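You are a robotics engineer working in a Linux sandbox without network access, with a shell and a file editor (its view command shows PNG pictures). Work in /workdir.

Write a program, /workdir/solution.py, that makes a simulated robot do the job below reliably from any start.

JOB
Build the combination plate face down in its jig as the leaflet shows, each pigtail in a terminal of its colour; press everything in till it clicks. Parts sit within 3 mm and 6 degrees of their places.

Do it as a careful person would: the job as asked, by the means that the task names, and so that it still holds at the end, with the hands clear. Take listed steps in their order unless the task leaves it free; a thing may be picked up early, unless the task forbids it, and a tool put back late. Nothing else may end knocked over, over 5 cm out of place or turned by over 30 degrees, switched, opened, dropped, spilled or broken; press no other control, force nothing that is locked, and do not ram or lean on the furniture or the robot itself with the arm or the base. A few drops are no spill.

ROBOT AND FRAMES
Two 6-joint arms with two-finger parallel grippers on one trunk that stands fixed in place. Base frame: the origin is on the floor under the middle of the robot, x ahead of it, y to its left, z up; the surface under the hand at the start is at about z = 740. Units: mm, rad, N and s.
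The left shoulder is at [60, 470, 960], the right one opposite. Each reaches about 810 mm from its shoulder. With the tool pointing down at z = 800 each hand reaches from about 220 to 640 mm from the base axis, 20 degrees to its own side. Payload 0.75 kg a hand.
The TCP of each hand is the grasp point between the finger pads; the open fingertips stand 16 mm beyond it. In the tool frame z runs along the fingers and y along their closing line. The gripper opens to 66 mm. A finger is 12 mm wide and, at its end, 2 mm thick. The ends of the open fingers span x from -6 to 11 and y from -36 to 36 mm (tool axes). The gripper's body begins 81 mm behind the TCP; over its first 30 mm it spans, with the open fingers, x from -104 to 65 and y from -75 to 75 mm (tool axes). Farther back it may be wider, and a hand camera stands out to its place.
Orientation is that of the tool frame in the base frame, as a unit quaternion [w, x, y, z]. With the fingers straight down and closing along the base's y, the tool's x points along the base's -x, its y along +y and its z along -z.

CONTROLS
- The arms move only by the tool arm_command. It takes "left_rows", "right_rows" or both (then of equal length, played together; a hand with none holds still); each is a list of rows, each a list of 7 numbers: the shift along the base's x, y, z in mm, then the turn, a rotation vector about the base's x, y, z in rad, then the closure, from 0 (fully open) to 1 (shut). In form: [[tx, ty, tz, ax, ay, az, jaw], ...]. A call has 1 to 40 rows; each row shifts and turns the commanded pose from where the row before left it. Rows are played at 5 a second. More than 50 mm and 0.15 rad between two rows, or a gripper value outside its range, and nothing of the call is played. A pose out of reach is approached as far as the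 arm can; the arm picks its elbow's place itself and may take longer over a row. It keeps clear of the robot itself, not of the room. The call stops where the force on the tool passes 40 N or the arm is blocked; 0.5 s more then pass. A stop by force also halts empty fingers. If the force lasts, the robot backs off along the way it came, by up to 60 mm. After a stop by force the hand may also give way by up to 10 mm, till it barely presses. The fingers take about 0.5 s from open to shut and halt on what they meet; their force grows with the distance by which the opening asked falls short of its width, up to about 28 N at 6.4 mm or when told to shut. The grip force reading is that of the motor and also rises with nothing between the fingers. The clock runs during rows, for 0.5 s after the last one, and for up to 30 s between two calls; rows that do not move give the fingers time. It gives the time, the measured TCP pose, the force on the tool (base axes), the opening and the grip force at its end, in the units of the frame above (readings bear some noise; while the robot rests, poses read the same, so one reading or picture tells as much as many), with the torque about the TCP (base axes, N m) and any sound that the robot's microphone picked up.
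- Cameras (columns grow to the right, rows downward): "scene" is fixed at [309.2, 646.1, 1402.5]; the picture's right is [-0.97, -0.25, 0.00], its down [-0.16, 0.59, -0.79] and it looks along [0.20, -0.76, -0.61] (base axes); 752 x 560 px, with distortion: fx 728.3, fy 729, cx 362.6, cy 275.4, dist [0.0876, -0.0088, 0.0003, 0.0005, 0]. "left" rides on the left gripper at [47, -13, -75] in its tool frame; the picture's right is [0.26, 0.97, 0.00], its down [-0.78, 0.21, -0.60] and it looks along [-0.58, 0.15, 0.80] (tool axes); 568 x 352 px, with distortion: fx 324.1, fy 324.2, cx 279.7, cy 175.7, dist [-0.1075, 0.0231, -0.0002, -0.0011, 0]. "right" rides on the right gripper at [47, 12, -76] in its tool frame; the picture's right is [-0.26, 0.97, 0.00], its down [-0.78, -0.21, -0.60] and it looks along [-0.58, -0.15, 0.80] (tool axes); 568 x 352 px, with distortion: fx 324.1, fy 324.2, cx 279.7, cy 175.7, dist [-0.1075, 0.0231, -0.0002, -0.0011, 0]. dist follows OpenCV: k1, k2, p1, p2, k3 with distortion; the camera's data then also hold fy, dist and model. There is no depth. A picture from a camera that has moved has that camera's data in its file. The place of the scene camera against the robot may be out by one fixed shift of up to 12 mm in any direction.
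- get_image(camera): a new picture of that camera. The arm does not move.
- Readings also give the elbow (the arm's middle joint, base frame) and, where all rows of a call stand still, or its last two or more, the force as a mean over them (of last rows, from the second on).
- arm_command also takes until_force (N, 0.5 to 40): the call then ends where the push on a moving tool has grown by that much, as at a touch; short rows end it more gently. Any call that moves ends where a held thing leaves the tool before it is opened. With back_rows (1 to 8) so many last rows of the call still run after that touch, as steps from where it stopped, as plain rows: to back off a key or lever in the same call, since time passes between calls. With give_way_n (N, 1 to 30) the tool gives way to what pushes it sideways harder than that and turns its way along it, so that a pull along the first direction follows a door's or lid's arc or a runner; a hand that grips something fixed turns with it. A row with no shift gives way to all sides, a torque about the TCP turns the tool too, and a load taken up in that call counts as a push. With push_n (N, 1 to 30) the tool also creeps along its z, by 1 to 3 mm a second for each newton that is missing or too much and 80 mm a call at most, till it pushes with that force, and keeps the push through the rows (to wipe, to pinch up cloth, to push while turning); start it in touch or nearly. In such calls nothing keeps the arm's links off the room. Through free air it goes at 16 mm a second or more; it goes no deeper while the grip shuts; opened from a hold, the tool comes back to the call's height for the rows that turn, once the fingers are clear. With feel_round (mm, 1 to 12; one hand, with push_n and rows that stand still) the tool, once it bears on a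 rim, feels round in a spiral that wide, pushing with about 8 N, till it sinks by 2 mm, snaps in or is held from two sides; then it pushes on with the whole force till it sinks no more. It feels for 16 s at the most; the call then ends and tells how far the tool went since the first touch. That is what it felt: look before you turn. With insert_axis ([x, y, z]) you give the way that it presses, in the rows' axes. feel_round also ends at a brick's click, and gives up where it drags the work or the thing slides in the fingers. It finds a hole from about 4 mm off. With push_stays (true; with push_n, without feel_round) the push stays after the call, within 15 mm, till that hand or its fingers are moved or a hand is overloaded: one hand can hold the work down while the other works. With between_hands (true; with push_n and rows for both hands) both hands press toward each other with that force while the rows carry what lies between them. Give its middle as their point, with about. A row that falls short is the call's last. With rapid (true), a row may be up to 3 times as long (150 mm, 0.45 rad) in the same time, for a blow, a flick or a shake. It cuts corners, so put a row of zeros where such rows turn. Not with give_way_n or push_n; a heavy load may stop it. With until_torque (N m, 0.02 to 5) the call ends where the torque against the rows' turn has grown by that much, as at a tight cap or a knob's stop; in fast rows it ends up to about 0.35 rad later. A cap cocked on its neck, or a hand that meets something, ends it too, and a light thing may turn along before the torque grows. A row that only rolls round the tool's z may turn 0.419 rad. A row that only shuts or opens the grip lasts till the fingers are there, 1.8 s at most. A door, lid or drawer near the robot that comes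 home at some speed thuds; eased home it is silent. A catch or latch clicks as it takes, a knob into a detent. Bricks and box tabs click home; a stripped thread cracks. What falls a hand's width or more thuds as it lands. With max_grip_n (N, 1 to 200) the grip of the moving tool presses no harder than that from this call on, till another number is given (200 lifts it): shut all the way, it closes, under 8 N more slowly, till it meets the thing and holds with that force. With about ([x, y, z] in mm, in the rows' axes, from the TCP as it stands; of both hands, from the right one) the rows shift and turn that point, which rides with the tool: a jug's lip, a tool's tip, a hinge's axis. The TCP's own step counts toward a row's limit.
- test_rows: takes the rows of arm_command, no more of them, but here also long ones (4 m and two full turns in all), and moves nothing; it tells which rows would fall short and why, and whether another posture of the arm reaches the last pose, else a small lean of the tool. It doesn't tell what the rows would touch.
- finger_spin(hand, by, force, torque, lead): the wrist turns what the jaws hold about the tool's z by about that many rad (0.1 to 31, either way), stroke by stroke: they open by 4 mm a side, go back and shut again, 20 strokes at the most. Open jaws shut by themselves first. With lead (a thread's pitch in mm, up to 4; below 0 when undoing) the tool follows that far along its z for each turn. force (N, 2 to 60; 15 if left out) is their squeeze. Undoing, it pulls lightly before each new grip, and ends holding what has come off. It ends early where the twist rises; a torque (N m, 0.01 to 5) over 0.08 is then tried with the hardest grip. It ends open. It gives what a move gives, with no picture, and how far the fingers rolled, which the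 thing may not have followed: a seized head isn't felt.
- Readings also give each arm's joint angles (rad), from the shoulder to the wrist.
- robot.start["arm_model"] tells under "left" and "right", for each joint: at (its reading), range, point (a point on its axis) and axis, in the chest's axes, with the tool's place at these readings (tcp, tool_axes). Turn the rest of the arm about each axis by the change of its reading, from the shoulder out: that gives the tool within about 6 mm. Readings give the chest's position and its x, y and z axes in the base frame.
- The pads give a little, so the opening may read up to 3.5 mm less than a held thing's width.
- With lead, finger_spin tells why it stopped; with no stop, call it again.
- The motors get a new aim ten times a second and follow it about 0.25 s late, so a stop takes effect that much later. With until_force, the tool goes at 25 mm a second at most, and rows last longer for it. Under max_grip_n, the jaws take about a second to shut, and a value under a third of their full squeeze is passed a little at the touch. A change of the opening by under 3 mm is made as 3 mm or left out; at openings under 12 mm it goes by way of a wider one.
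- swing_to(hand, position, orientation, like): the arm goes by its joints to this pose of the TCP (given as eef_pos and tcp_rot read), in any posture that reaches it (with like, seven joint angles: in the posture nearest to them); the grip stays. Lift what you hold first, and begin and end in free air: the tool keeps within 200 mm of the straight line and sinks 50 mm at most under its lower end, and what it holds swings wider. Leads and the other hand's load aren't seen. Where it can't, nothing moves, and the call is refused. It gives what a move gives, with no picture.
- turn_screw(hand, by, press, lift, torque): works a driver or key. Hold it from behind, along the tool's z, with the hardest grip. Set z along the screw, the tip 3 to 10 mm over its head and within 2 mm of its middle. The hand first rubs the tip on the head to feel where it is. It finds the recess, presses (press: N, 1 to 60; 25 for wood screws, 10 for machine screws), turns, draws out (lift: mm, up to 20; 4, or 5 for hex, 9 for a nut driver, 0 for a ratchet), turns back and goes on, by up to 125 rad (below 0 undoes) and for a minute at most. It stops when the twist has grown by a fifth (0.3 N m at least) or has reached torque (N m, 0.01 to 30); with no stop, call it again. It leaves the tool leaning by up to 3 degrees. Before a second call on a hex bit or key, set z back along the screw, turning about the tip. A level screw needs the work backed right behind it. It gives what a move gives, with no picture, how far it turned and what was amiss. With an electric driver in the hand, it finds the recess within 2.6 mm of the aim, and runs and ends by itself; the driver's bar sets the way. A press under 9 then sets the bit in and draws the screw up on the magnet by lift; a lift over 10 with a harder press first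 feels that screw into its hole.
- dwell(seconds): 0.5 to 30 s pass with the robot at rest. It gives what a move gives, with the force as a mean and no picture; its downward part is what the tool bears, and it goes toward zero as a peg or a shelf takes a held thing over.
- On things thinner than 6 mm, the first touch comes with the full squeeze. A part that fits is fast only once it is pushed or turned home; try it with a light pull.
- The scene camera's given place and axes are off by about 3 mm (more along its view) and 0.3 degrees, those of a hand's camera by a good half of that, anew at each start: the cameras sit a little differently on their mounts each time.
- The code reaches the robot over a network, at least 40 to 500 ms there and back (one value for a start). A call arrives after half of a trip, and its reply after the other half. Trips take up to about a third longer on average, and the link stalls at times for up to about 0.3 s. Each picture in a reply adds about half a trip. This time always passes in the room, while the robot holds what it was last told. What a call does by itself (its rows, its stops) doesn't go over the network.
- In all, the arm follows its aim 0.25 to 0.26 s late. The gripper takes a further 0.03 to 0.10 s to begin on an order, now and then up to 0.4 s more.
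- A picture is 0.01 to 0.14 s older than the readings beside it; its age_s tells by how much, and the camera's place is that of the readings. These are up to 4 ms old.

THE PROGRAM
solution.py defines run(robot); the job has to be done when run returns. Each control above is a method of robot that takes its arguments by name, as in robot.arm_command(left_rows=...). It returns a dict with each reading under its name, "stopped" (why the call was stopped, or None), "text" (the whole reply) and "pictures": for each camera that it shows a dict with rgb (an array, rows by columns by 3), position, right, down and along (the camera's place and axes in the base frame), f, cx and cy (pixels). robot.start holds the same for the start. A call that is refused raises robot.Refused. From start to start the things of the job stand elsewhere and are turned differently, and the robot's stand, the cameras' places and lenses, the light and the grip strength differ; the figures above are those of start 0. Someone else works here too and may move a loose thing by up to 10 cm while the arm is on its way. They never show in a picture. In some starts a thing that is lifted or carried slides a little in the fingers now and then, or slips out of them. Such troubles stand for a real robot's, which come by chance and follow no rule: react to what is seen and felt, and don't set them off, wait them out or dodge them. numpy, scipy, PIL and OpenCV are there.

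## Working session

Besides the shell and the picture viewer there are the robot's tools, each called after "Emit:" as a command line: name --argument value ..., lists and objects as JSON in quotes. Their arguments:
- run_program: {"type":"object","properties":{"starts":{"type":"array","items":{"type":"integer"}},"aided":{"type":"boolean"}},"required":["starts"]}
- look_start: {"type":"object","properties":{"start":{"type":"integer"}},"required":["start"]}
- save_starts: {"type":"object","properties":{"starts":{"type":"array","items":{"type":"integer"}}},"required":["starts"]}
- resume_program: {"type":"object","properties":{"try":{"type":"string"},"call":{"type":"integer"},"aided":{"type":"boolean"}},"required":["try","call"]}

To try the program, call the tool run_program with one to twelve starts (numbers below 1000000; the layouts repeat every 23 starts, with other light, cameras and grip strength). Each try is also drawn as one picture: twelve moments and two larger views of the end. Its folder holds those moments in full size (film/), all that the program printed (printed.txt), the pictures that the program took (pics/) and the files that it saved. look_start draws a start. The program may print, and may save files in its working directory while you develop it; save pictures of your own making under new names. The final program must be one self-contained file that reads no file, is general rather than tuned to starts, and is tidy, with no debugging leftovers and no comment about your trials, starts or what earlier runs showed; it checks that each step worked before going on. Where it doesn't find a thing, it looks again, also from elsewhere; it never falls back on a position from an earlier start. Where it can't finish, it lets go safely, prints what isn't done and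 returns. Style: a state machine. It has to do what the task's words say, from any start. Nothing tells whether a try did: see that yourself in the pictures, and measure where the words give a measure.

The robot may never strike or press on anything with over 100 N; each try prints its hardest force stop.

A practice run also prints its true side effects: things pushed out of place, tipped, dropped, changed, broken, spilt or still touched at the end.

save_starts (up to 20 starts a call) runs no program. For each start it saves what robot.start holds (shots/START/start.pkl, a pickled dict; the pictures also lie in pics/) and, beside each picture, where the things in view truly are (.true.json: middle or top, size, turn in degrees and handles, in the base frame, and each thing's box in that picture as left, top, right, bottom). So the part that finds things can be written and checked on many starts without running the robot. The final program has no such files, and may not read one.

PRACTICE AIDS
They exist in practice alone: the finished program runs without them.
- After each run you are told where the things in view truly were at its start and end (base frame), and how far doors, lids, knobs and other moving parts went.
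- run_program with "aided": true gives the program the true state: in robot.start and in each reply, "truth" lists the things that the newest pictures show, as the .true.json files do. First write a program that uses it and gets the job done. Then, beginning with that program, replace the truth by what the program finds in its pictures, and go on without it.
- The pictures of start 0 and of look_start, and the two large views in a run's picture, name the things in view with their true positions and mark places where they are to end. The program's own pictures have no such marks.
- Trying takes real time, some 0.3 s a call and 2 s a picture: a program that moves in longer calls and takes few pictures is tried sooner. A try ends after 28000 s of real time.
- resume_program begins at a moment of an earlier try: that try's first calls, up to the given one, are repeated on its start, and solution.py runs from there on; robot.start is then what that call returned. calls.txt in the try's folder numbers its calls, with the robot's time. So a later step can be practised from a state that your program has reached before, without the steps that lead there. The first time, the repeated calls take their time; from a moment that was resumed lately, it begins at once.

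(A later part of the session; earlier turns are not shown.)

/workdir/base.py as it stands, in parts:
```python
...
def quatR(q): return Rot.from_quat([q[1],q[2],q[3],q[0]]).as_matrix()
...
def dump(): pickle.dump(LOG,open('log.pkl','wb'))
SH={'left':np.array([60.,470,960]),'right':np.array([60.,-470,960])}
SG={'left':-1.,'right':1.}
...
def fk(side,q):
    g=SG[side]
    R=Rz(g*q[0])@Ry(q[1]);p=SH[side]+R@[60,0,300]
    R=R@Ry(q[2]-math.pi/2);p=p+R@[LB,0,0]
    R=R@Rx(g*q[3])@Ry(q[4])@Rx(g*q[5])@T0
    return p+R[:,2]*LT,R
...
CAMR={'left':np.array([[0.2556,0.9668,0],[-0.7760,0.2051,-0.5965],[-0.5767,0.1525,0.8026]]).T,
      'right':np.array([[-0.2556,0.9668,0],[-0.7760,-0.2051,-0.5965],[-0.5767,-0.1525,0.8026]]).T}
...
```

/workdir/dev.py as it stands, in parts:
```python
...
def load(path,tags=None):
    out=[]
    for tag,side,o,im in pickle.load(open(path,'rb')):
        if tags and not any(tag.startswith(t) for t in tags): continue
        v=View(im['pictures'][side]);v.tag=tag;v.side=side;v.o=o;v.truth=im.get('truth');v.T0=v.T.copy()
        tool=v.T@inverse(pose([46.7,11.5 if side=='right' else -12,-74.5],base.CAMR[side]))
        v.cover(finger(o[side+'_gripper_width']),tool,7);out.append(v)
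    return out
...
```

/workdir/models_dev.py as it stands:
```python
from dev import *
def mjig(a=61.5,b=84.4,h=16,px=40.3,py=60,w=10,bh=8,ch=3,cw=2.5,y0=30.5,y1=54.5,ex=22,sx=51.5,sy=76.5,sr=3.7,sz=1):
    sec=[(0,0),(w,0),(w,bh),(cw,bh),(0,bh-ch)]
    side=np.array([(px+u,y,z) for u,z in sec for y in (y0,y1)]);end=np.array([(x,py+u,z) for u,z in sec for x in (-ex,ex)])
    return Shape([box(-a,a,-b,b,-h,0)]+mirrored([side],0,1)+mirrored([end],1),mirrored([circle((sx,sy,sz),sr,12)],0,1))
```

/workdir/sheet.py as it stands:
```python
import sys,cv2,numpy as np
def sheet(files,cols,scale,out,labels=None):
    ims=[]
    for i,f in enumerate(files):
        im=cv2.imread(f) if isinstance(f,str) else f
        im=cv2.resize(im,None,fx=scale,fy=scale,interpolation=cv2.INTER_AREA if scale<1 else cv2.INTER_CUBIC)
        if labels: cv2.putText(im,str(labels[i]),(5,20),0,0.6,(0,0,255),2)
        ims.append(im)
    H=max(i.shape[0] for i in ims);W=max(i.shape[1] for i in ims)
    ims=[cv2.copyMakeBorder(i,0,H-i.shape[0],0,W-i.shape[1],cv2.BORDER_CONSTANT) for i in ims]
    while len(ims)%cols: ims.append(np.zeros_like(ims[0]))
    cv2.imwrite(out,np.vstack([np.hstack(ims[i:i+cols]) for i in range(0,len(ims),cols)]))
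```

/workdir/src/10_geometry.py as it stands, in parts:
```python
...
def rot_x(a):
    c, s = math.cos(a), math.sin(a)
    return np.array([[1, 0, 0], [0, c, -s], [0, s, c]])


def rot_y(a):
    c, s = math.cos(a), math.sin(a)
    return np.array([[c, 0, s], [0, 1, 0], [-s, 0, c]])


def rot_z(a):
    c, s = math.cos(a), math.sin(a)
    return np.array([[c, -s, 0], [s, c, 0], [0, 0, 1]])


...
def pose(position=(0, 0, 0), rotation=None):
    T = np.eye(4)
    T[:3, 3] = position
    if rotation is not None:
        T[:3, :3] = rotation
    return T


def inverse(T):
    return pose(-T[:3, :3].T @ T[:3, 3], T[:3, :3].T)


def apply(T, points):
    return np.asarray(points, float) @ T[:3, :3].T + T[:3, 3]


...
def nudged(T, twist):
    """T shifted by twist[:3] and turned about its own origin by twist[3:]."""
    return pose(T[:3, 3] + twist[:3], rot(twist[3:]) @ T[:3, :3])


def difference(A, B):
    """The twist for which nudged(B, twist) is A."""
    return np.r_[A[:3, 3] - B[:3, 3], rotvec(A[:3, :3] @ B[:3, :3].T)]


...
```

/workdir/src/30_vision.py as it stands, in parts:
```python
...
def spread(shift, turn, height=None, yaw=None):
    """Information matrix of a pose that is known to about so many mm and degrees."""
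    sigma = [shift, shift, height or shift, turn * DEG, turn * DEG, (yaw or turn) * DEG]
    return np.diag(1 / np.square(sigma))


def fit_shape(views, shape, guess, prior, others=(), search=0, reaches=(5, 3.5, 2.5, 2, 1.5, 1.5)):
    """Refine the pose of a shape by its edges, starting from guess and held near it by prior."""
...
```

View /workdir/v/a.png

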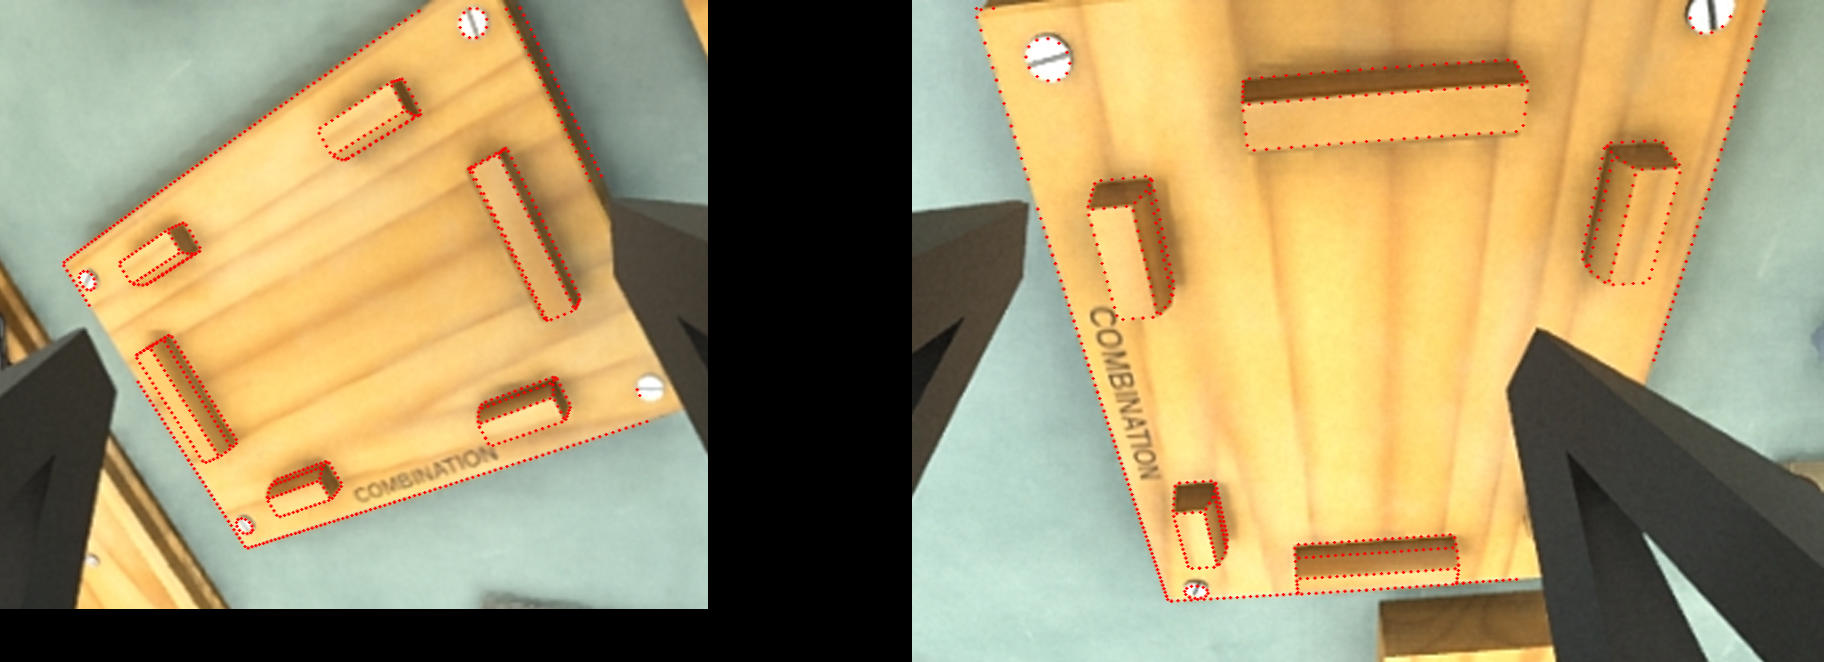

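```bash
cd /workdir; cat >> models_dev.py <<'E'
JIG=mjig(a=62,b=85,h=16.1,px=40.1,py=59.75,w=10,bh=9.7,ch=5.2,cw=2.3,y0=30.05,y1=54,ex=22,sx=52.05,sy=77,sr=3.5,sz=2.4)
E
cat > an7.py <<'E'
from models_dev import *
out={}
for st,J in ((0,pose([489,-32,756])),(22,pose([489,18,756]))):
    V=load(f'runs/007_start{st}/log.pkl',['jig'])
    for side in ('right','left'):
        vs=[v for v in V if v.side==side];G=J
        for rep in range(2):
            fs=[]
            for v in vs:
                best=None
                for k in range(1 if rep==0 else 3):
                    g=G if k==0 else nudged(G,np.r_[np.random.randn(3)*3,np.random.randn(3)*.01])
                    f=fit_shape([v],JIG,g,spread(6,2),search=25,reaches=(8,6,4,3,2,2));f=fit_shape([v],JIG,f.T,spread(10,5),reaches=(2,1.5,1.5,1.5))
                    if best is None or f.support>best.support: best=f
                fs.append(best)
            good=[difference(f.T,J) for f in fs if f.support>0.65];G=nudged(J,np.median(good,0))
        print(st,side,np.round([f.support for f in fs],2))
        out[st,side]=[(v.o,v.T,f.T,f.information,J) for v,f in zip(vs,fs) if f.support>0.62]
pickle.dump(out,open('cal.pkl','wb'))
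E
time python3 an7.py; cat > an8.py <<'E'
from dev import *
from scipy.optimize import least_squares
C=pickle.load(open('cal.pkl','rb'))
def chain(side,q):
    g=base.SG[side];o=base.SH[side];ax=[];pt=[]
    R=rot_z(g*q[0]);ax.append(g*UP);pt.append(o)
    ax.append(R[:,1]);pt.append(o);R=R@rot_y(q[1]);p=o+R@[60,0,300]
    ax.append(R[:,1]);pt.append(p);R=R@rot_y(q[2]-math.pi/2);p=p+R@[300,0,0]
    ax.append(g*R[:,0]);pt.append(p);R=R@rot_x(g*q[3]);ax.append(R[:,1]);pt.append(p);R=R@rot_y(q[4]);ax.append(g*R[:,0]);pt.append(p)
    R=R@rot_x(g*q[5])@base.T0
    return pose(p+R[:,2]*199.7,R),np.array(ax),np.array(pt)
if __name__=='__main__':
  for (st,side),D in C.items():
    print(st,side)
    for o,Tc,Tf,I,J in D:
        q=np.array(o[side+'_joint angles'])[[0,1,3,4,5,6]]
        E=J@inverse(Tf);T=pose(o[side+'_eef_pos'],base.quatR(o[side+'_tcp_rot']));d=difference(E@T,T)
        Tw=T@pose([0,0,-199.7]);dw=difference(E@Tw,Tw)
        Jp=np.linalg.inv(I+spread(10,5))
        if st==0: print(q,'tcp',d[:3].round(1),'wrist',dw[:3].round(1),'rot',(d[3:]/DEG).round(1),'sd',np.sqrt(np.diag(Jp))[[2,3]]*[1,57])
E
python3 an8.py
```

```text
0 right [0.7  0.74 0.74 0.78 0.79 0.79 0.78 0.79 0.76 0.77 0.76 0.72 0.71 0.74 0.74 0.74 0.7  0.71]
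0 left [0.74 0.72 0.8  0.79 0.79 0.79 0.69 0.67 0.8  0.79 0.8  0.76 0.8  0.77 0.76 0.78 0.79 0.72]
22 right [0.81 0.78 0.77 0.76 0.81 0.76 0.77 0.74 0.77 0.8  0.8  0.78 0.82 0.82 0.78 0.8  0.72 0.77]
22 left [0.7  0.68 0.78 0.73 0.66 0.76 0.77 0.78 0.71 0.7  0.73 0.71 0.78 0.75 0.79 0.74 0.75 0.74]
0 right
[ 0.93  0.87  0.92 -0.41  1.07 -2.82] tcp [ 1.  -9.6 -4.6] wrist [ 9.6 -7.4 -0.5] rot [ 0.2  2.8 -2. ] sd [0.12 0.16]
[ 1.    0.74  1.16 -0.62  1.05 -2.16] tcp [  2.4 -10.7  -5. ] wrist [ 9.8 -6.2 -0.7] rot [ 0.1  2.3 -2.6] sd [0.14 0.16]
[ 0.7   0.54  1.4  -0.03  0.75 -2.13] tcp [ 2.6 -6.5 -2.3] wrist [10.5 -6.7  0.5] rot [ 0.6  3.  -1.6] sd [0.23 0.13]
[ 0.7   0.78  0.93  0.03  1.39 -1.11] tcp [ 2.2 -6.7 -0.1] wrist [12.5 -9.  -0.4] rot [ 0.6  3.  -1.1] sd [0.18 0.11]
[ 0.71  0.74  1.04  0.04  1.35 -0.93] tcp [ 2.  -7.3 -0.1] wrist [11.9 -9.6 -0.6] rot [ 0.6  2.9 -1.2] sd [0.19 0.1 ]
[ 0.86  0.74  1.25 -0.29  0.98 -0.73] tcp [  3.5 -10.2  -2.4] wrist [12.6 -8.4  0.2] rot [ 0.1  2.7 -2.3] sd [0.11 0.07]
[ 0.78  0.88  0.92  0.04  1.3  -0.09] tcp [ 1.9 -9.8 -0.1] wrist [ 12.4 -11.8  -0.5] rot [ 0.6  3.1 -1.3] sd [0.17 0.13]
[0.81 0.52 1.69 0.33 0.5  0.51] tcp [ 2.5 -9.8 -2.4] wrist [  9.8 -10.9  -1.4] rot [ 0.7  3.2 -1.7] sd [0.15 0.12]
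[0.88 0.86 0.84 0.02 1.44 0.66] tcp [  1.1 -10.9   1. ] wrist [ 12.3 -12.    0.4] rot [ 0.3  3.3 -1.1] sd [0.2  0.17]
[0.69 0.45 1.73 0.81 0.38 1.4 ] tcp [ 0.6 -6.1 -1.5] wrist [ 5.4 -9.3 -2.2] rot [ 1.6  2.7 -1. ] sd [0.2 0.2]
[0.72 0.79 1.16 0.26 0.89 1.82] tcp [-1.3 -7.4 -0.8] wrist [ 6.6 -9.3 -0.8] rot [ 0.7  2.9 -1.2] sd [0.15 0.18]
[0.81 0.67 1.15 0.2  0.96 2.04] tcp [-1.4 -8.  -1.6] wrist [ 6.8 -9.  -1. ] rot [ 0.4  3.  -1. ] sd [0.22 0.21]
[0.48 0.8  1.07 0.78 1.04 2.06] tcp [ 0.1 -5.   4.2] wrist [ 6.  -9.8 -0.6] rot [ 1.9  2.6 -0.3] sd [0.24 0.17]
[ 1.12  0.8   1.15 -0.53  0.98  2.1 ] tcp [  3.2 -14.9  -4.2] wrist [ 10.9 -10.3   0. ] rot [-0.2  2.6 -2.5] sd [0.17 0.11]
[ 0.84  0.88  0.96 -0.03  1.    2.27] tcp [-0.9 -9.2 -2.7] wrist [ 8.3 -9.3 -0.9] rot [ 0.3  3.  -1.4] sd [0.12 0.1 ]
[ 0.9   0.92  0.75 -0.16  1.22  2.37] tcp [-1.1 -9.5 -3.2] wrist [ 8.1 -8.7 -0.8] rot [ 0.1  2.9 -1.3] sd [0.18 0.13]
[ 0.92  0.82  0.82 -0.18  1.17  2.77] tcp [-0.6 -9.3 -3.8] wrist [ 8.3 -8.6 -0.8] rot [ 0.2  2.9 -1.3] sd [0.2  0.19]
[0.82 0.98 0.69 0.   1.23 2.87] tcp [-0.7 -7.1 -1.6] wrist [ 9.8 -8.  -0.3] rot [ 0.4  3.3 -1. ] sd [0.15 0.15]
0 left
[ 0.82  0.78  1.11 -0.05  0.84 -2.42] tcp [ 2.8  0.2 -1.2] wrist [ 4.9 -3.8  0.6] rot [ 2.1 -0.1 -2.6] sd [0.16 0.14]
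[ 0.88  0.79  1.07 -0.23  0.9  -1.78] tcp [ 2.8  1.9 -0.4] wrist [ 3.8 -2.3  0.7] rot [ 2.3 -0.1 -2.4] sd [0.15 0.12]
[ 0.72  0.94  0.71  0.09  1.36 -1.67] tcp [ 2.1  2.3 -0.9] wrist [ 4.6 -2.3 -0.2] rot [ 1.4  0.3 -2.7] sd [0.21 0.11]
[ 0.68  1.02  0.7   0.26  1.24 -1.64] tcp [ 1.5  2.2 -2.6] wrist [ 4.6 -2.2 -1.3] rot [ 1.3  0.  -2.9] sd [0.16 0.09]
[ 0.78  0.95  0.84  0.15  1.19 -1.13] tcp [ 0.7  3.  -1.8] wrist [ 2.2 -1.4 -0.9] rot [ 1.3 -0.1 -2.8] sd [0.09 0.07]
[ 0.79  0.83  1.   -0.04  1.09 -1.11] tcp [ 0.8  2.9 -0.9] wrist [ 2.1 -1.4 -0.1] rot [ 1.8  0.  -2.7] sd [0.14 0.08]
[ 0.87  1.01  0.62 -0.04  1.46 -0.25] tcp [-0.8  3.2 -0.7] wrist [-1.1 -0.8 -0.7] rot [ 1.3 -0.1 -2.5] sd [0.18 0.11]
[ 0.87  0.95  0.65 -0.02  1.5  -0.19] tcp [-1.2  3.  -0.3] wrist [-1.3 -1.1 -0.3] rot [ 1.3 -0.  -2.5] sd [0.23 0.14]
[ 0.98  0.98  0.63 -0.09  1.49  0.36] tcp [-1.2  2.7 -0.4] wrist [-1.8 -1.3 -0.6] rot [ 1.4 -0.1 -2.5] sd [0.2  0.18]
[0.89 0.83 0.96 0.07 1.18 0.44] tcp [-1.8  2.2 -1.3] wrist [-1.7 -1.9 -0.6] rot [ 1.4 -0.4 -2.7] sd [0.2  0.15]
[ 1.02  1.    0.66 -0.18  1.35  0.8 ] tcp [-1.2  1.6 -0.9] wrist [-1.9 -2.8 -1. ] rot [ 1.9 -0.2 -2.4] sd [0.14 0.14]
[0.78 0.63 1.44 0.57 0.58 0.99] tcp [-3.8 -2.3 -1.8] wrist [-0.7 -4.5  0.3] rot [ 1.3 -0.9 -3. ] sd [0.18 0.14]
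[ 1.05  0.8   1.02 -0.23  1.14  1.03] tcp [-1.1  0.8 -0.8] wrist [-1.8 -3.7 -0.8] rot [ 2.  -0.4 -2.4] sd [0.18 0.16]
[ 1.03  0.56  1.53 -0.13  0.54  1.29] tcp [-1.6 -0.2 -2.4] wrist [-1.3 -4.2 -0.5] rot [ 2.2 -0.9 -2.4] sd [0.2  0.14]
[ 1.05  0.73  1.23 -0.28  0.83  1.31] tcp [-0.9  0.2 -1.6] wrist [-1.4 -4.3 -0.8] rot [ 2.3 -0.6 -2.3] sd [0.15 0.13]
[ 1.06  0.97  0.72 -0.3   1.16  2.41] tcp [ 0.6 -2.1 -0.6] wrist [-0.  -7.5 -0.2] rot [ 2.5 -0.4 -2. ] sd [0.22 0.14]
[ 1.12  0.95  0.71 -0.41  1.18  2.41] tcp [ 0.9 -1.7 -0.8] wrist [-0.3 -7.1 -0.8] rot [ 2.7 -0.6 -1.8] sd [0.26 0.15]
[ 0.94  0.94  0.84 -0.19  0.94  2.89] tcp [ 1.1 -2.1 -0.7] wrist [ 1.  -7.4  0.6] rot [ 2.6 -0.6 -2.2] sd [0.11 0.13]
22 right
22 left
real	0m23.851s
user	0m23.300s
sys	0m1.942s
```

```bash
cd /workdir; cat > an9.py <<'E'
from an8 import *
def readq(o,side,Tc):
    q=np.array(o[side+'_joint angles'])[[0,1,3,4,5,6]];q0=q.copy()
    T=Tc@inverse(pose([47.6,14.1,-75.2] if side=='right' else [46.1,-12.5,-75.5],base.CAMR[side]))
    for i in range(3):
        F,ax,pt=chain(side,q);Jm=np.vstack([np.cross(ax,F[:3,3]-pt).T,ax.T]);W=np.diag([1/.15]*3+[1/.0007]*3)
        q=q+np.linalg.lstsq(np.vstack([W@Jm,np.eye(6)/.003]),np.r_[W@difference(T,F),(q0-q)/.003],rcond=None)[0]
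    return q
def grav(side,q):
    F,ax,pt=chain(side,q);ms=[(0.8,(pt[1]+pt[2])/2,2),(0.7,(pt[2]+pt[3])/2,3),(0.9,apply(F,[0,0,-120]),6)]
    return np.array([sum(m*9.81e-3*(np.cross(c-pt[j],-UP)@ax[j]) for m,c,n in ms if j<n) for j in range(6)])
def run(opts):
  print(opts)
  for (st,side),D in C.items():
    Q=[readq(o,side,Tc) for o,Tc,*_ in D];G=[grav(side,q) for q in Q]
    cam=pose([47,12 if side=='right' else -12,-75.5],base.CAMR[side])
    def res(x,raw=False):
        r=[]
        for (o,Tc,Tf,I,J),q,g in zip(D,Q,G):
            qq=q+x[:6]*.01
            if 'g' in opts: qq=qq+np.r_[0,x[15:20]]*g*.003
            if 's' in opts: qq=qq+x[20:26]*.01*(q-[.8,.8,1,0,1,0])
            F=chain(side,qq)[0]
            if 'b' in opts: F=nudged(pose(base.SH[side]),np.r_[0,0,x[26],x[27:29]*.01,0])@pose(-base.SH[side])@F
            if 't' in opts: F=F@pose([0,0,0],rot(x[29:32]*.01))
            Cw=F@nudged(cam,np.r_[x[6:9],x[9:12]*.003])
            Jt=nudged(J,np.r_[x[12:14],0,0,0,x[14]*.01])
            d=difference(Tf,Tc@inverse(Cw)@Jt)
            cov=np.linalg.inv(I+spread(10,5))*4+np.diag([.4,.4,.4,.001,.001,.001])**2
            r.append(d*[1,1,1,57,57,57] if raw else np.linalg.solve(np.linalg.cholesky(cov),d))
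        if raw: return np.array(r)
        return np.r_[np.ravel(r),x/np.r_[[3]*6,[2]*3,[1]*3,3,3,.5,[1]*17]]
    r=least_squares(res,np.zeros(32));x=r.x
    print(st,side,'cost %.0f'%(2*r.cost),'rms',np.sqrt((res(x,True)**2).mean(0)),'off deg',x[:6]*.573,'cam',x[6:9],x[9:12]*.17,'jig',x[12:15])
    if opts: print('     ',x[15:20]*3 if 'g' in opts else '',x[20:26] if 's' in opts else '',x[26:29] if 'b' in opts else '',x[29:32] if 't' in opts else '')
if __name__=='__main__':
    for o in ('','g','s','b','gsbt'): run(o)
E
time python3 an9.py
```

```text
0 right cost 32 rms [0.2  0.2  0.2  0.12 0.16 0.04] off deg [-0.84 -0.09  0.09  2.3   1.79  0.46] cam [ 0.55 -0.27  1.02] [-0.05  0.02  0.01] jig [-3.7   2.8  -0.74]
0 left cost 16 rms [0.1  0.13 0.17 0.09 0.11 0.03] off deg [ 0.19  0.13 -0.   -0.8   1.1  -2.28] cam [ 1.9  -0.71 -0.98] [ 0.03 -0.16  0.02] jig [-2.7   2.79  0.05]
22 right cost 18 rms [0.13 0.12 0.2  0.1  0.19 0.03] off deg [ 0.53  0.29 -0.09 -2.01 -0.23 -1.45] cam [ 0.38 -0.25  0.42] [-0.01 -0.06 -0.01] jig [2.22 0.3  0.24]
22 left cost 14 rms [0.08 0.15 0.18 0.08 0.12 0.05] off deg [-0.12  0.06  0.21 -0.16  0.73 -0.58] cam [-0.33  0.29  0.82] [ 0.05 -0.02  0.  ] jig [-1.67  2.64 -0.11]
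g
0 right cost 31 rms [0.2  0.2  0.19 0.11 0.17 0.03] off deg [-0.85 -0.06  0.01  2.3   1.78  0.44] cam [ 0.53 -0.28  1.25] [-0.05  0.03  0.01] jig [-3.65  2.77 -0.73]
      [-0.16  0.5   1.52  1.23  0.  ]   
0 left cost 16 rms [0.1  0.13 0.17 0.09 0.11 0.03] off deg [ 0.18  0.12 -0.02 -0.8   1.09 -2.29] cam [ 1.9  -0.7  -0.84] [ 0.03 -0.15  0.02] jig [-2.65  2.8   0.05]
      [-0.03  0.13  0.98  0.91  0.  ]   
22 right cost 17 rms [0.14 0.11 0.19 0.11 0.18 0.03] off deg [ 0.53  0.31  0.04 -2.01 -0.22 -1.45] cam [ 0.35 -0.26  0.4 ] [-0.01 -0.06 -0.01] jig [2.28 0.38 0.24]
      [ 0.01 -0.82 -0.28 -0.18  0.  ]   
22 left cost 14 rms [0.08 0.14 0.17 0.09 0.11 0.04] off deg [-0.11  0.03  0.29 -0.16  0.72 -0.57] cam [-0.33  0.28  0.76] [ 0.05 -0.02  0.  ] jig [-1.65  2.58 -0.11]
      [ 0.12 -0.51 -1.09  1.24  0.  ]   
s
0 right cost 29 rms [0.16 0.22 0.19 0.1  0.17 0.04] off deg [-0.86 -0.01  0.02  2.31  1.75  0.43] cam [ 0.64 -0.27  0.58] [-0.06  0.03  0.01] jig [-3.36  2.95 -0.72]
       [-0.28 -0.2  -0.13 -0.04 -0.17 -0.03]  
0 left cost 15 rms [0.1  0.13 0.15 0.09 0.11 0.03] off deg [ 0.17  0.13 -0.07 -0.79  1.15 -2.33] cam [ 1.87 -0.68 -0.69] [ 0.03 -0.15  0.02] jig [-2.43  2.74  0.02]
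       [-0.01  0.19  0.16 -0.15 -0.02 -0.  ]  
22 right cost 17 rms [0.14 0.11 0.19 0.11 0.18 0.03] off deg [ 0.54  0.36 -0.18 -2.02 -0.22 -1.44] cam [ 0.37 -0.26  0.19] [-0.01 -0.06 -0.01] jig [2.27 0.43 0.23]
       [-0.06  0.1   0.15  0.03  0.15 -0.  ]  
22 left cost 13 rms [0.08 0.11 0.17 0.09 0.11 0.04] off deg [-0.11  0.23  0.05 -0.16  0.71 -0.58] cam [-0.24  0.27  0.  ] [ 0.05 -0.01  0.  ] jig [-1.43  2.4  -0.11]
       [-0.25 -0.02  0.    0.16 -0.03 -0.01]  
b
0 right cost 16 rms [0.1  0.15 0.16 0.09 0.12 0.03] off deg [-1.05 -0.31  0.13  2.18  1.82  0.11] cam [ 0.55 -0.52  1.18] [-0.01  0.03  0.01] jig [-2.84  1.71 -0.5 ]
        [-0.24  0.25  0.64] 
0 left cost 16 rms [0.1  0.13 0.17 0.09 0.11 0.03] off deg [ 0.2  -0.08  0.03 -0.79  1.1  -2.27] cam [ 1.9  -0.72 -0.74] [ 0.03 -0.17  0.02] jig [-2.76  2.81  0.06]
        [-0.    0.24  0.16] 
22 right cost 11 rms [0.1  0.09 0.16 0.08 0.12 0.03] off deg [ 0.67  0.15 -0.04 -1.94 -0.22 -1.21] cam [ 0.23 -0.13  0.48] [-0.05 -0.05 -0.01] jig [1.42 0.8  0.06]
        [-0.29 -0.39 -0.25] 
22 left cost 10 rms [0.11 0.1  0.13 0.07 0.08 0.04] off deg [-0.    0.14  0.24 -0.09  0.71 -0.39] cam [-0.23  0.15  0.98] [ 0.08 -0.06  0.  ] jig [-2.28  2.13  0.03]
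        [ 0.03  0.11 -0.37] 
gsbt
0 right cost 15 rms [0.1  0.13 0.15 0.08 0.12 0.03] off deg [-1.05 -0.26 -0.1   2.18  1.79  0.1 ] cam [ 0.68 -0.49  0.64] [0.   0.01 0.  ] jig [-2.7   1.82 -0.5 ]
      [ 0.05  0.7   0.21  0.44 -0.  ] [-0.26 -0.    0.06  0.03  0.06 -0.01] [-0.15  0.21  0.68] [-0.03  0.05  0.02]
0 left cost 14 rms [0.1  0.13 0.14 0.08 0.11 0.03] off deg [ 0.19  0.05 -0.12 -0.79  1.14 -2.06] cam [ 1.71 -0.73 -0.66] [ 0.01 -0.    0.02] jig [-2.59  2.67  0.05]
      [-0.13  0.31  0.29  0.26  0.  ] [-0.04  0.25  0.18 -0.11  0.01 -0.01] [0.25 0.23 0.14] [ 0.05 -0.32  0.4 ]
22 right cost 10 rms [0.11 0.09 0.15 0.08 0.12 0.03] off deg [ 0.67  0.24 -0.05 -1.94 -0.21 -1.08] cam [ 0.16 -0.09  0.42] [-0.   -0.   -0.01] jig [1.48 0.91 0.06]
      [-0.18 -0.2   0.13  0.2   0.  ] [-0.03  0.13  0.07  0.03  0.05 -0.  ] [-0.19 -0.44 -0.21] [-0.09 -0.09 -0.21]
22 left cost 8 rms [0.09 0.09 0.12 0.07 0.08 0.04] off deg [-0.    0.17  0.06 -0.08  0.72 -0.37] cam [-0.24  0.08  0.47] [ 0.01 -0.01  0.  ] jig [-1.89  1.8   0.02]
      [-0.19 -0.1  -0.11 -0.04  0.  ] [-0.27  0.08  0.07  0.15 -0.02 -0.02] [ 0.21  0.43 -0.09] [ 0.15 -0.11  0.07]
real	0m14.185s
user	0m14.044s
sys	0m0.046s
```

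```bash
cd /workdir
cat > an10.py <<'E'
from an8 import *
from an9 import grav
def rq(o,side):
    q=np.array(o[side+'_joint angles'])[[0,1,3,4,5,6]];q0=q.copy()
    T=pose(o[side+'_eef_pos'],base.quatR(o[side+'_tcp_rot']))
    for i in range(3):
        F,ax,pt=chain(side,q);Jm=np.vstack([np.cross(ax,F[:3,3]-pt).T,ax.T]);W=np.diag([1/.12]*3+[1/.0007]*3)
        q=q+np.linalg.lstsq(np.vstack([W@Jm,np.eye(6)/.001]),np.r_[W@difference(T,F),(q0-q)/.001],rcond=None)[0]
    return q,q0,Jm,difference(T,chain(side,q0)[0])
R=[]
for st in (1,2,5):
  d=pickle.load(open(f'runs/006_start{st}/log.pkl','rb'))
  for s in ('left','right'):
    for i,(t,qc,o) in enumerate(d):
        q,q0,Jm,dd=rq(o,s);tau=Jm.T@np.r_[np.array(o[s+'_wrist_force'])*1e-3,o[s+'_wrist_torque']]
        R.append((st,s,i,t,qc[s],q,q0,tau,grav(s,q),dd))
Qc,Q,Q0,TAU,G,DD=(np.array([r[k] for r in R]) for k in range(4,10))
if __name__=='__main__':
  print('fk(q0) vs eef',DD.mean(0),DD.std(0)*[1,1,1,1e3,1e3,1e3],'q-q0',(Q-Q0).std(0)*1e3,(Q-Q0).mean(0)*1e3)
  for b in range(4):
    m=np.array([r[2]//30==b for r in R])
    o=''
    for j in range(6):
        A=np.c_[TAU[m,j],np.ones(m.sum())];y=(Q-Qc)[m,j]*1e3;x=np.linalg.lstsq(A,y,rcond=None)[0]
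        o+='kp %6.1f sag %5.1f g %.2f sd %.1f|'%(1e3/x[0],x[1],G[m,j].mean(),(y-A@x).std())
    print(o)
  for r in R[33:42]+R[45:54]: print(r[3],((r[5]-r[4])*1e3).round(1),r[7])
E
python3 an10.py
```

```text
fk(q0) vs eef [-0.28 -0.01  0.22  0.   -0.    0.  ] [0.26 0.37 0.44 1.08 1.48 1.4 ] q-q0 [0.58 0.57 0.61 0.65 0.63 0.62] [-0.07 -0.86  0.73  0.04  0.21  0.49]
kp  398.0 sag  -0.2 g 0.00 sd 2.5|kp -175.9 sag  33.2 g 8.89 sd 18.5|kp  734.4 sag   4.1 g 3.88 sd 6.6|kp   87.9 sag  -0.0 g -0.06 sd 3.7|kp  446.2 sag   4.1 g 0.24 sd 5.6|kp   35.7 sag  -0.2 g 0.00 sd 3.7|
kp  466.9 sag   0.1 g 0.00 sd 2.0|kp -229.7 sag  32.5 g 9.44 sd 20.7|kp  734.9 sag   6.3 g 3.90 sd 14.2|kp  109.2 sag  -2.2 g -0.18 sd 3.8|kp  470.9 sag   2.0 g 0.23 sd 7.4|kp   22.1 sag   0.3 g -0.00 sd 3.7|
kp -277.2 sag  -0.0 g 0.00 sd 3.1|kp  302.2 sag  17.8 g 5.54 sd 16.2|kp  315.7 sag   4.4 g 3.65 sd 4.0|kp  117.8 sag   2.7 g 0.18 sd 2.8|kp  372.5 sag   2.4 g 0.07 sd 4.2|kp   16.6 sag  -1.1 g 0.00 sd 3.4|
kp  395.7 sag   0.5 g 0.00 sd 2.0|kp   69.5 sag  20.5 g 7.79 sd 16.5|kp  313.7 sag   5.6 g 3.82 sd 4.3|kp -141.1 sag  -3.1 g -0.24 sd 5.0|kp  337.2 sag   1.6 g 0.26 sd 3.4|kp   32.4 sag   0.7 g 0.00 sd 4.5|
small [ 3.  37.4 17.   0.1 -0.7  1. ] [ 0.47  2.03  1.69 -0.08  0.8   0.04]
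small [ 1.7 28.1  9.2  1.2  5.8  2.8] [ 0.38  1.93  2.56 -0.18  1.77  0.06]
small [ 2.6 19.  10.4  1.7  7.9  4.4] [0.89 1.09 2.43 0.05 2.16 0.08]
small [ 2.9  9.8  7.4 -1.7  8.1 -0.2] [0.88 0.64 1.66 0.13 1.61 0.05]
small [ 2.6 13.6  4.1  0.5 11.5  5.6] [ 0.9   1.59  3.35 -0.07  2.9   0.02]
small [ 3.4  8.2 10.3  0.   4.   4.3] [0.47 0.35 1.62 0.09 1.71 0.07]
small [ 3.8 16.2 -4.6 -4.4 15.6  5.7] [1.6  1.95 3.57 0.11 2.95 0.01]
small [ 4.2  6.7  7.1 -2.2  1.4  5.5] [ 0.33 -0.86  0.02  0.22  0.58  0.07]
small [ 4.2 11.7  5.3 -1.9  9.6  2.3] [0.88 0.66 2.09 0.11 2.11 0.04]
small [-1.9 21.3  5.4 -4.4 -5.7 -3.1] [-0.14 -1.87 -2.25  0.02 -1.59 -0.09]
small [-2.5 31.8 -3.1 -6.7  6.4 -2.5] [ 0.43  0.97  1.15 -0.08  0.72 -0.06]
small [-1.7 40.   2.3 -8.6 -4.6 -3.3] [-0.9  -1.64 -2.91 -0.14 -2.5  -0.08]
small [-2.7 49.4  7.5 -3.5 -0.2 -1.3] [ 0.05  2.5   1.54 -0.26  0.34 -0.06]
small [-2.6 51.5  3.3 -8.2 -4.7 -0.3] [-1.14 -1.08 -3.38 -0.12 -3.27 -0.03]
small [-2.4 56.2 -5.1 -5.5  0.5 -5.4] [-1.39 -0.41 -2.66 -0.23 -2.9  -0.02]
small [-2.3 54.3  1.2 -6.5 -4.2 -3.5] [-0.99 -0.96 -3.35 -0.07 -3.34 -0.  ]
small [-2.8 52.   1.5 -8.5 -5.1 -0.4] [-0.59 -0.66 -2.98 -0.02 -3.03 -0.07]
small [-3.  55.8 -4.  -5.2 -0.1 -2.5] [-0.61 -0.71 -3.09 -0.04 -3.11 -0.09]
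```

```bash
cd /workdir; ls; wc -l src/*.py *.py
```

```text
an1.py
an10.py
an2.py
an3.py
an4.py
an5.py
an6.py
an7.py
an8.py
an9.py
base.py
cal.pkl
dev.py
exp.py
geo.py
jig_items.pkl
jig_p.pkl
models_dev.py
pics
runs
sheet.py
shots
solution.py
src
start0
v
  164 src/10_geometry.py
    9 src/20_arm.py
  191 src/30_vision.py
   19 an1.py
   27 an10.py
   34 an2.py
    9 an3.py
   10 an4.py
   11 an5.py
   10 an6.py
   19 an7.py
   20 an8.py
   37 an9.py
   87 base.py
   55 dev.py
   37 exp.py
   14 geo.py
    6 models_dev.py
   12 sheet.py
  124 solution.py
  895 total
```

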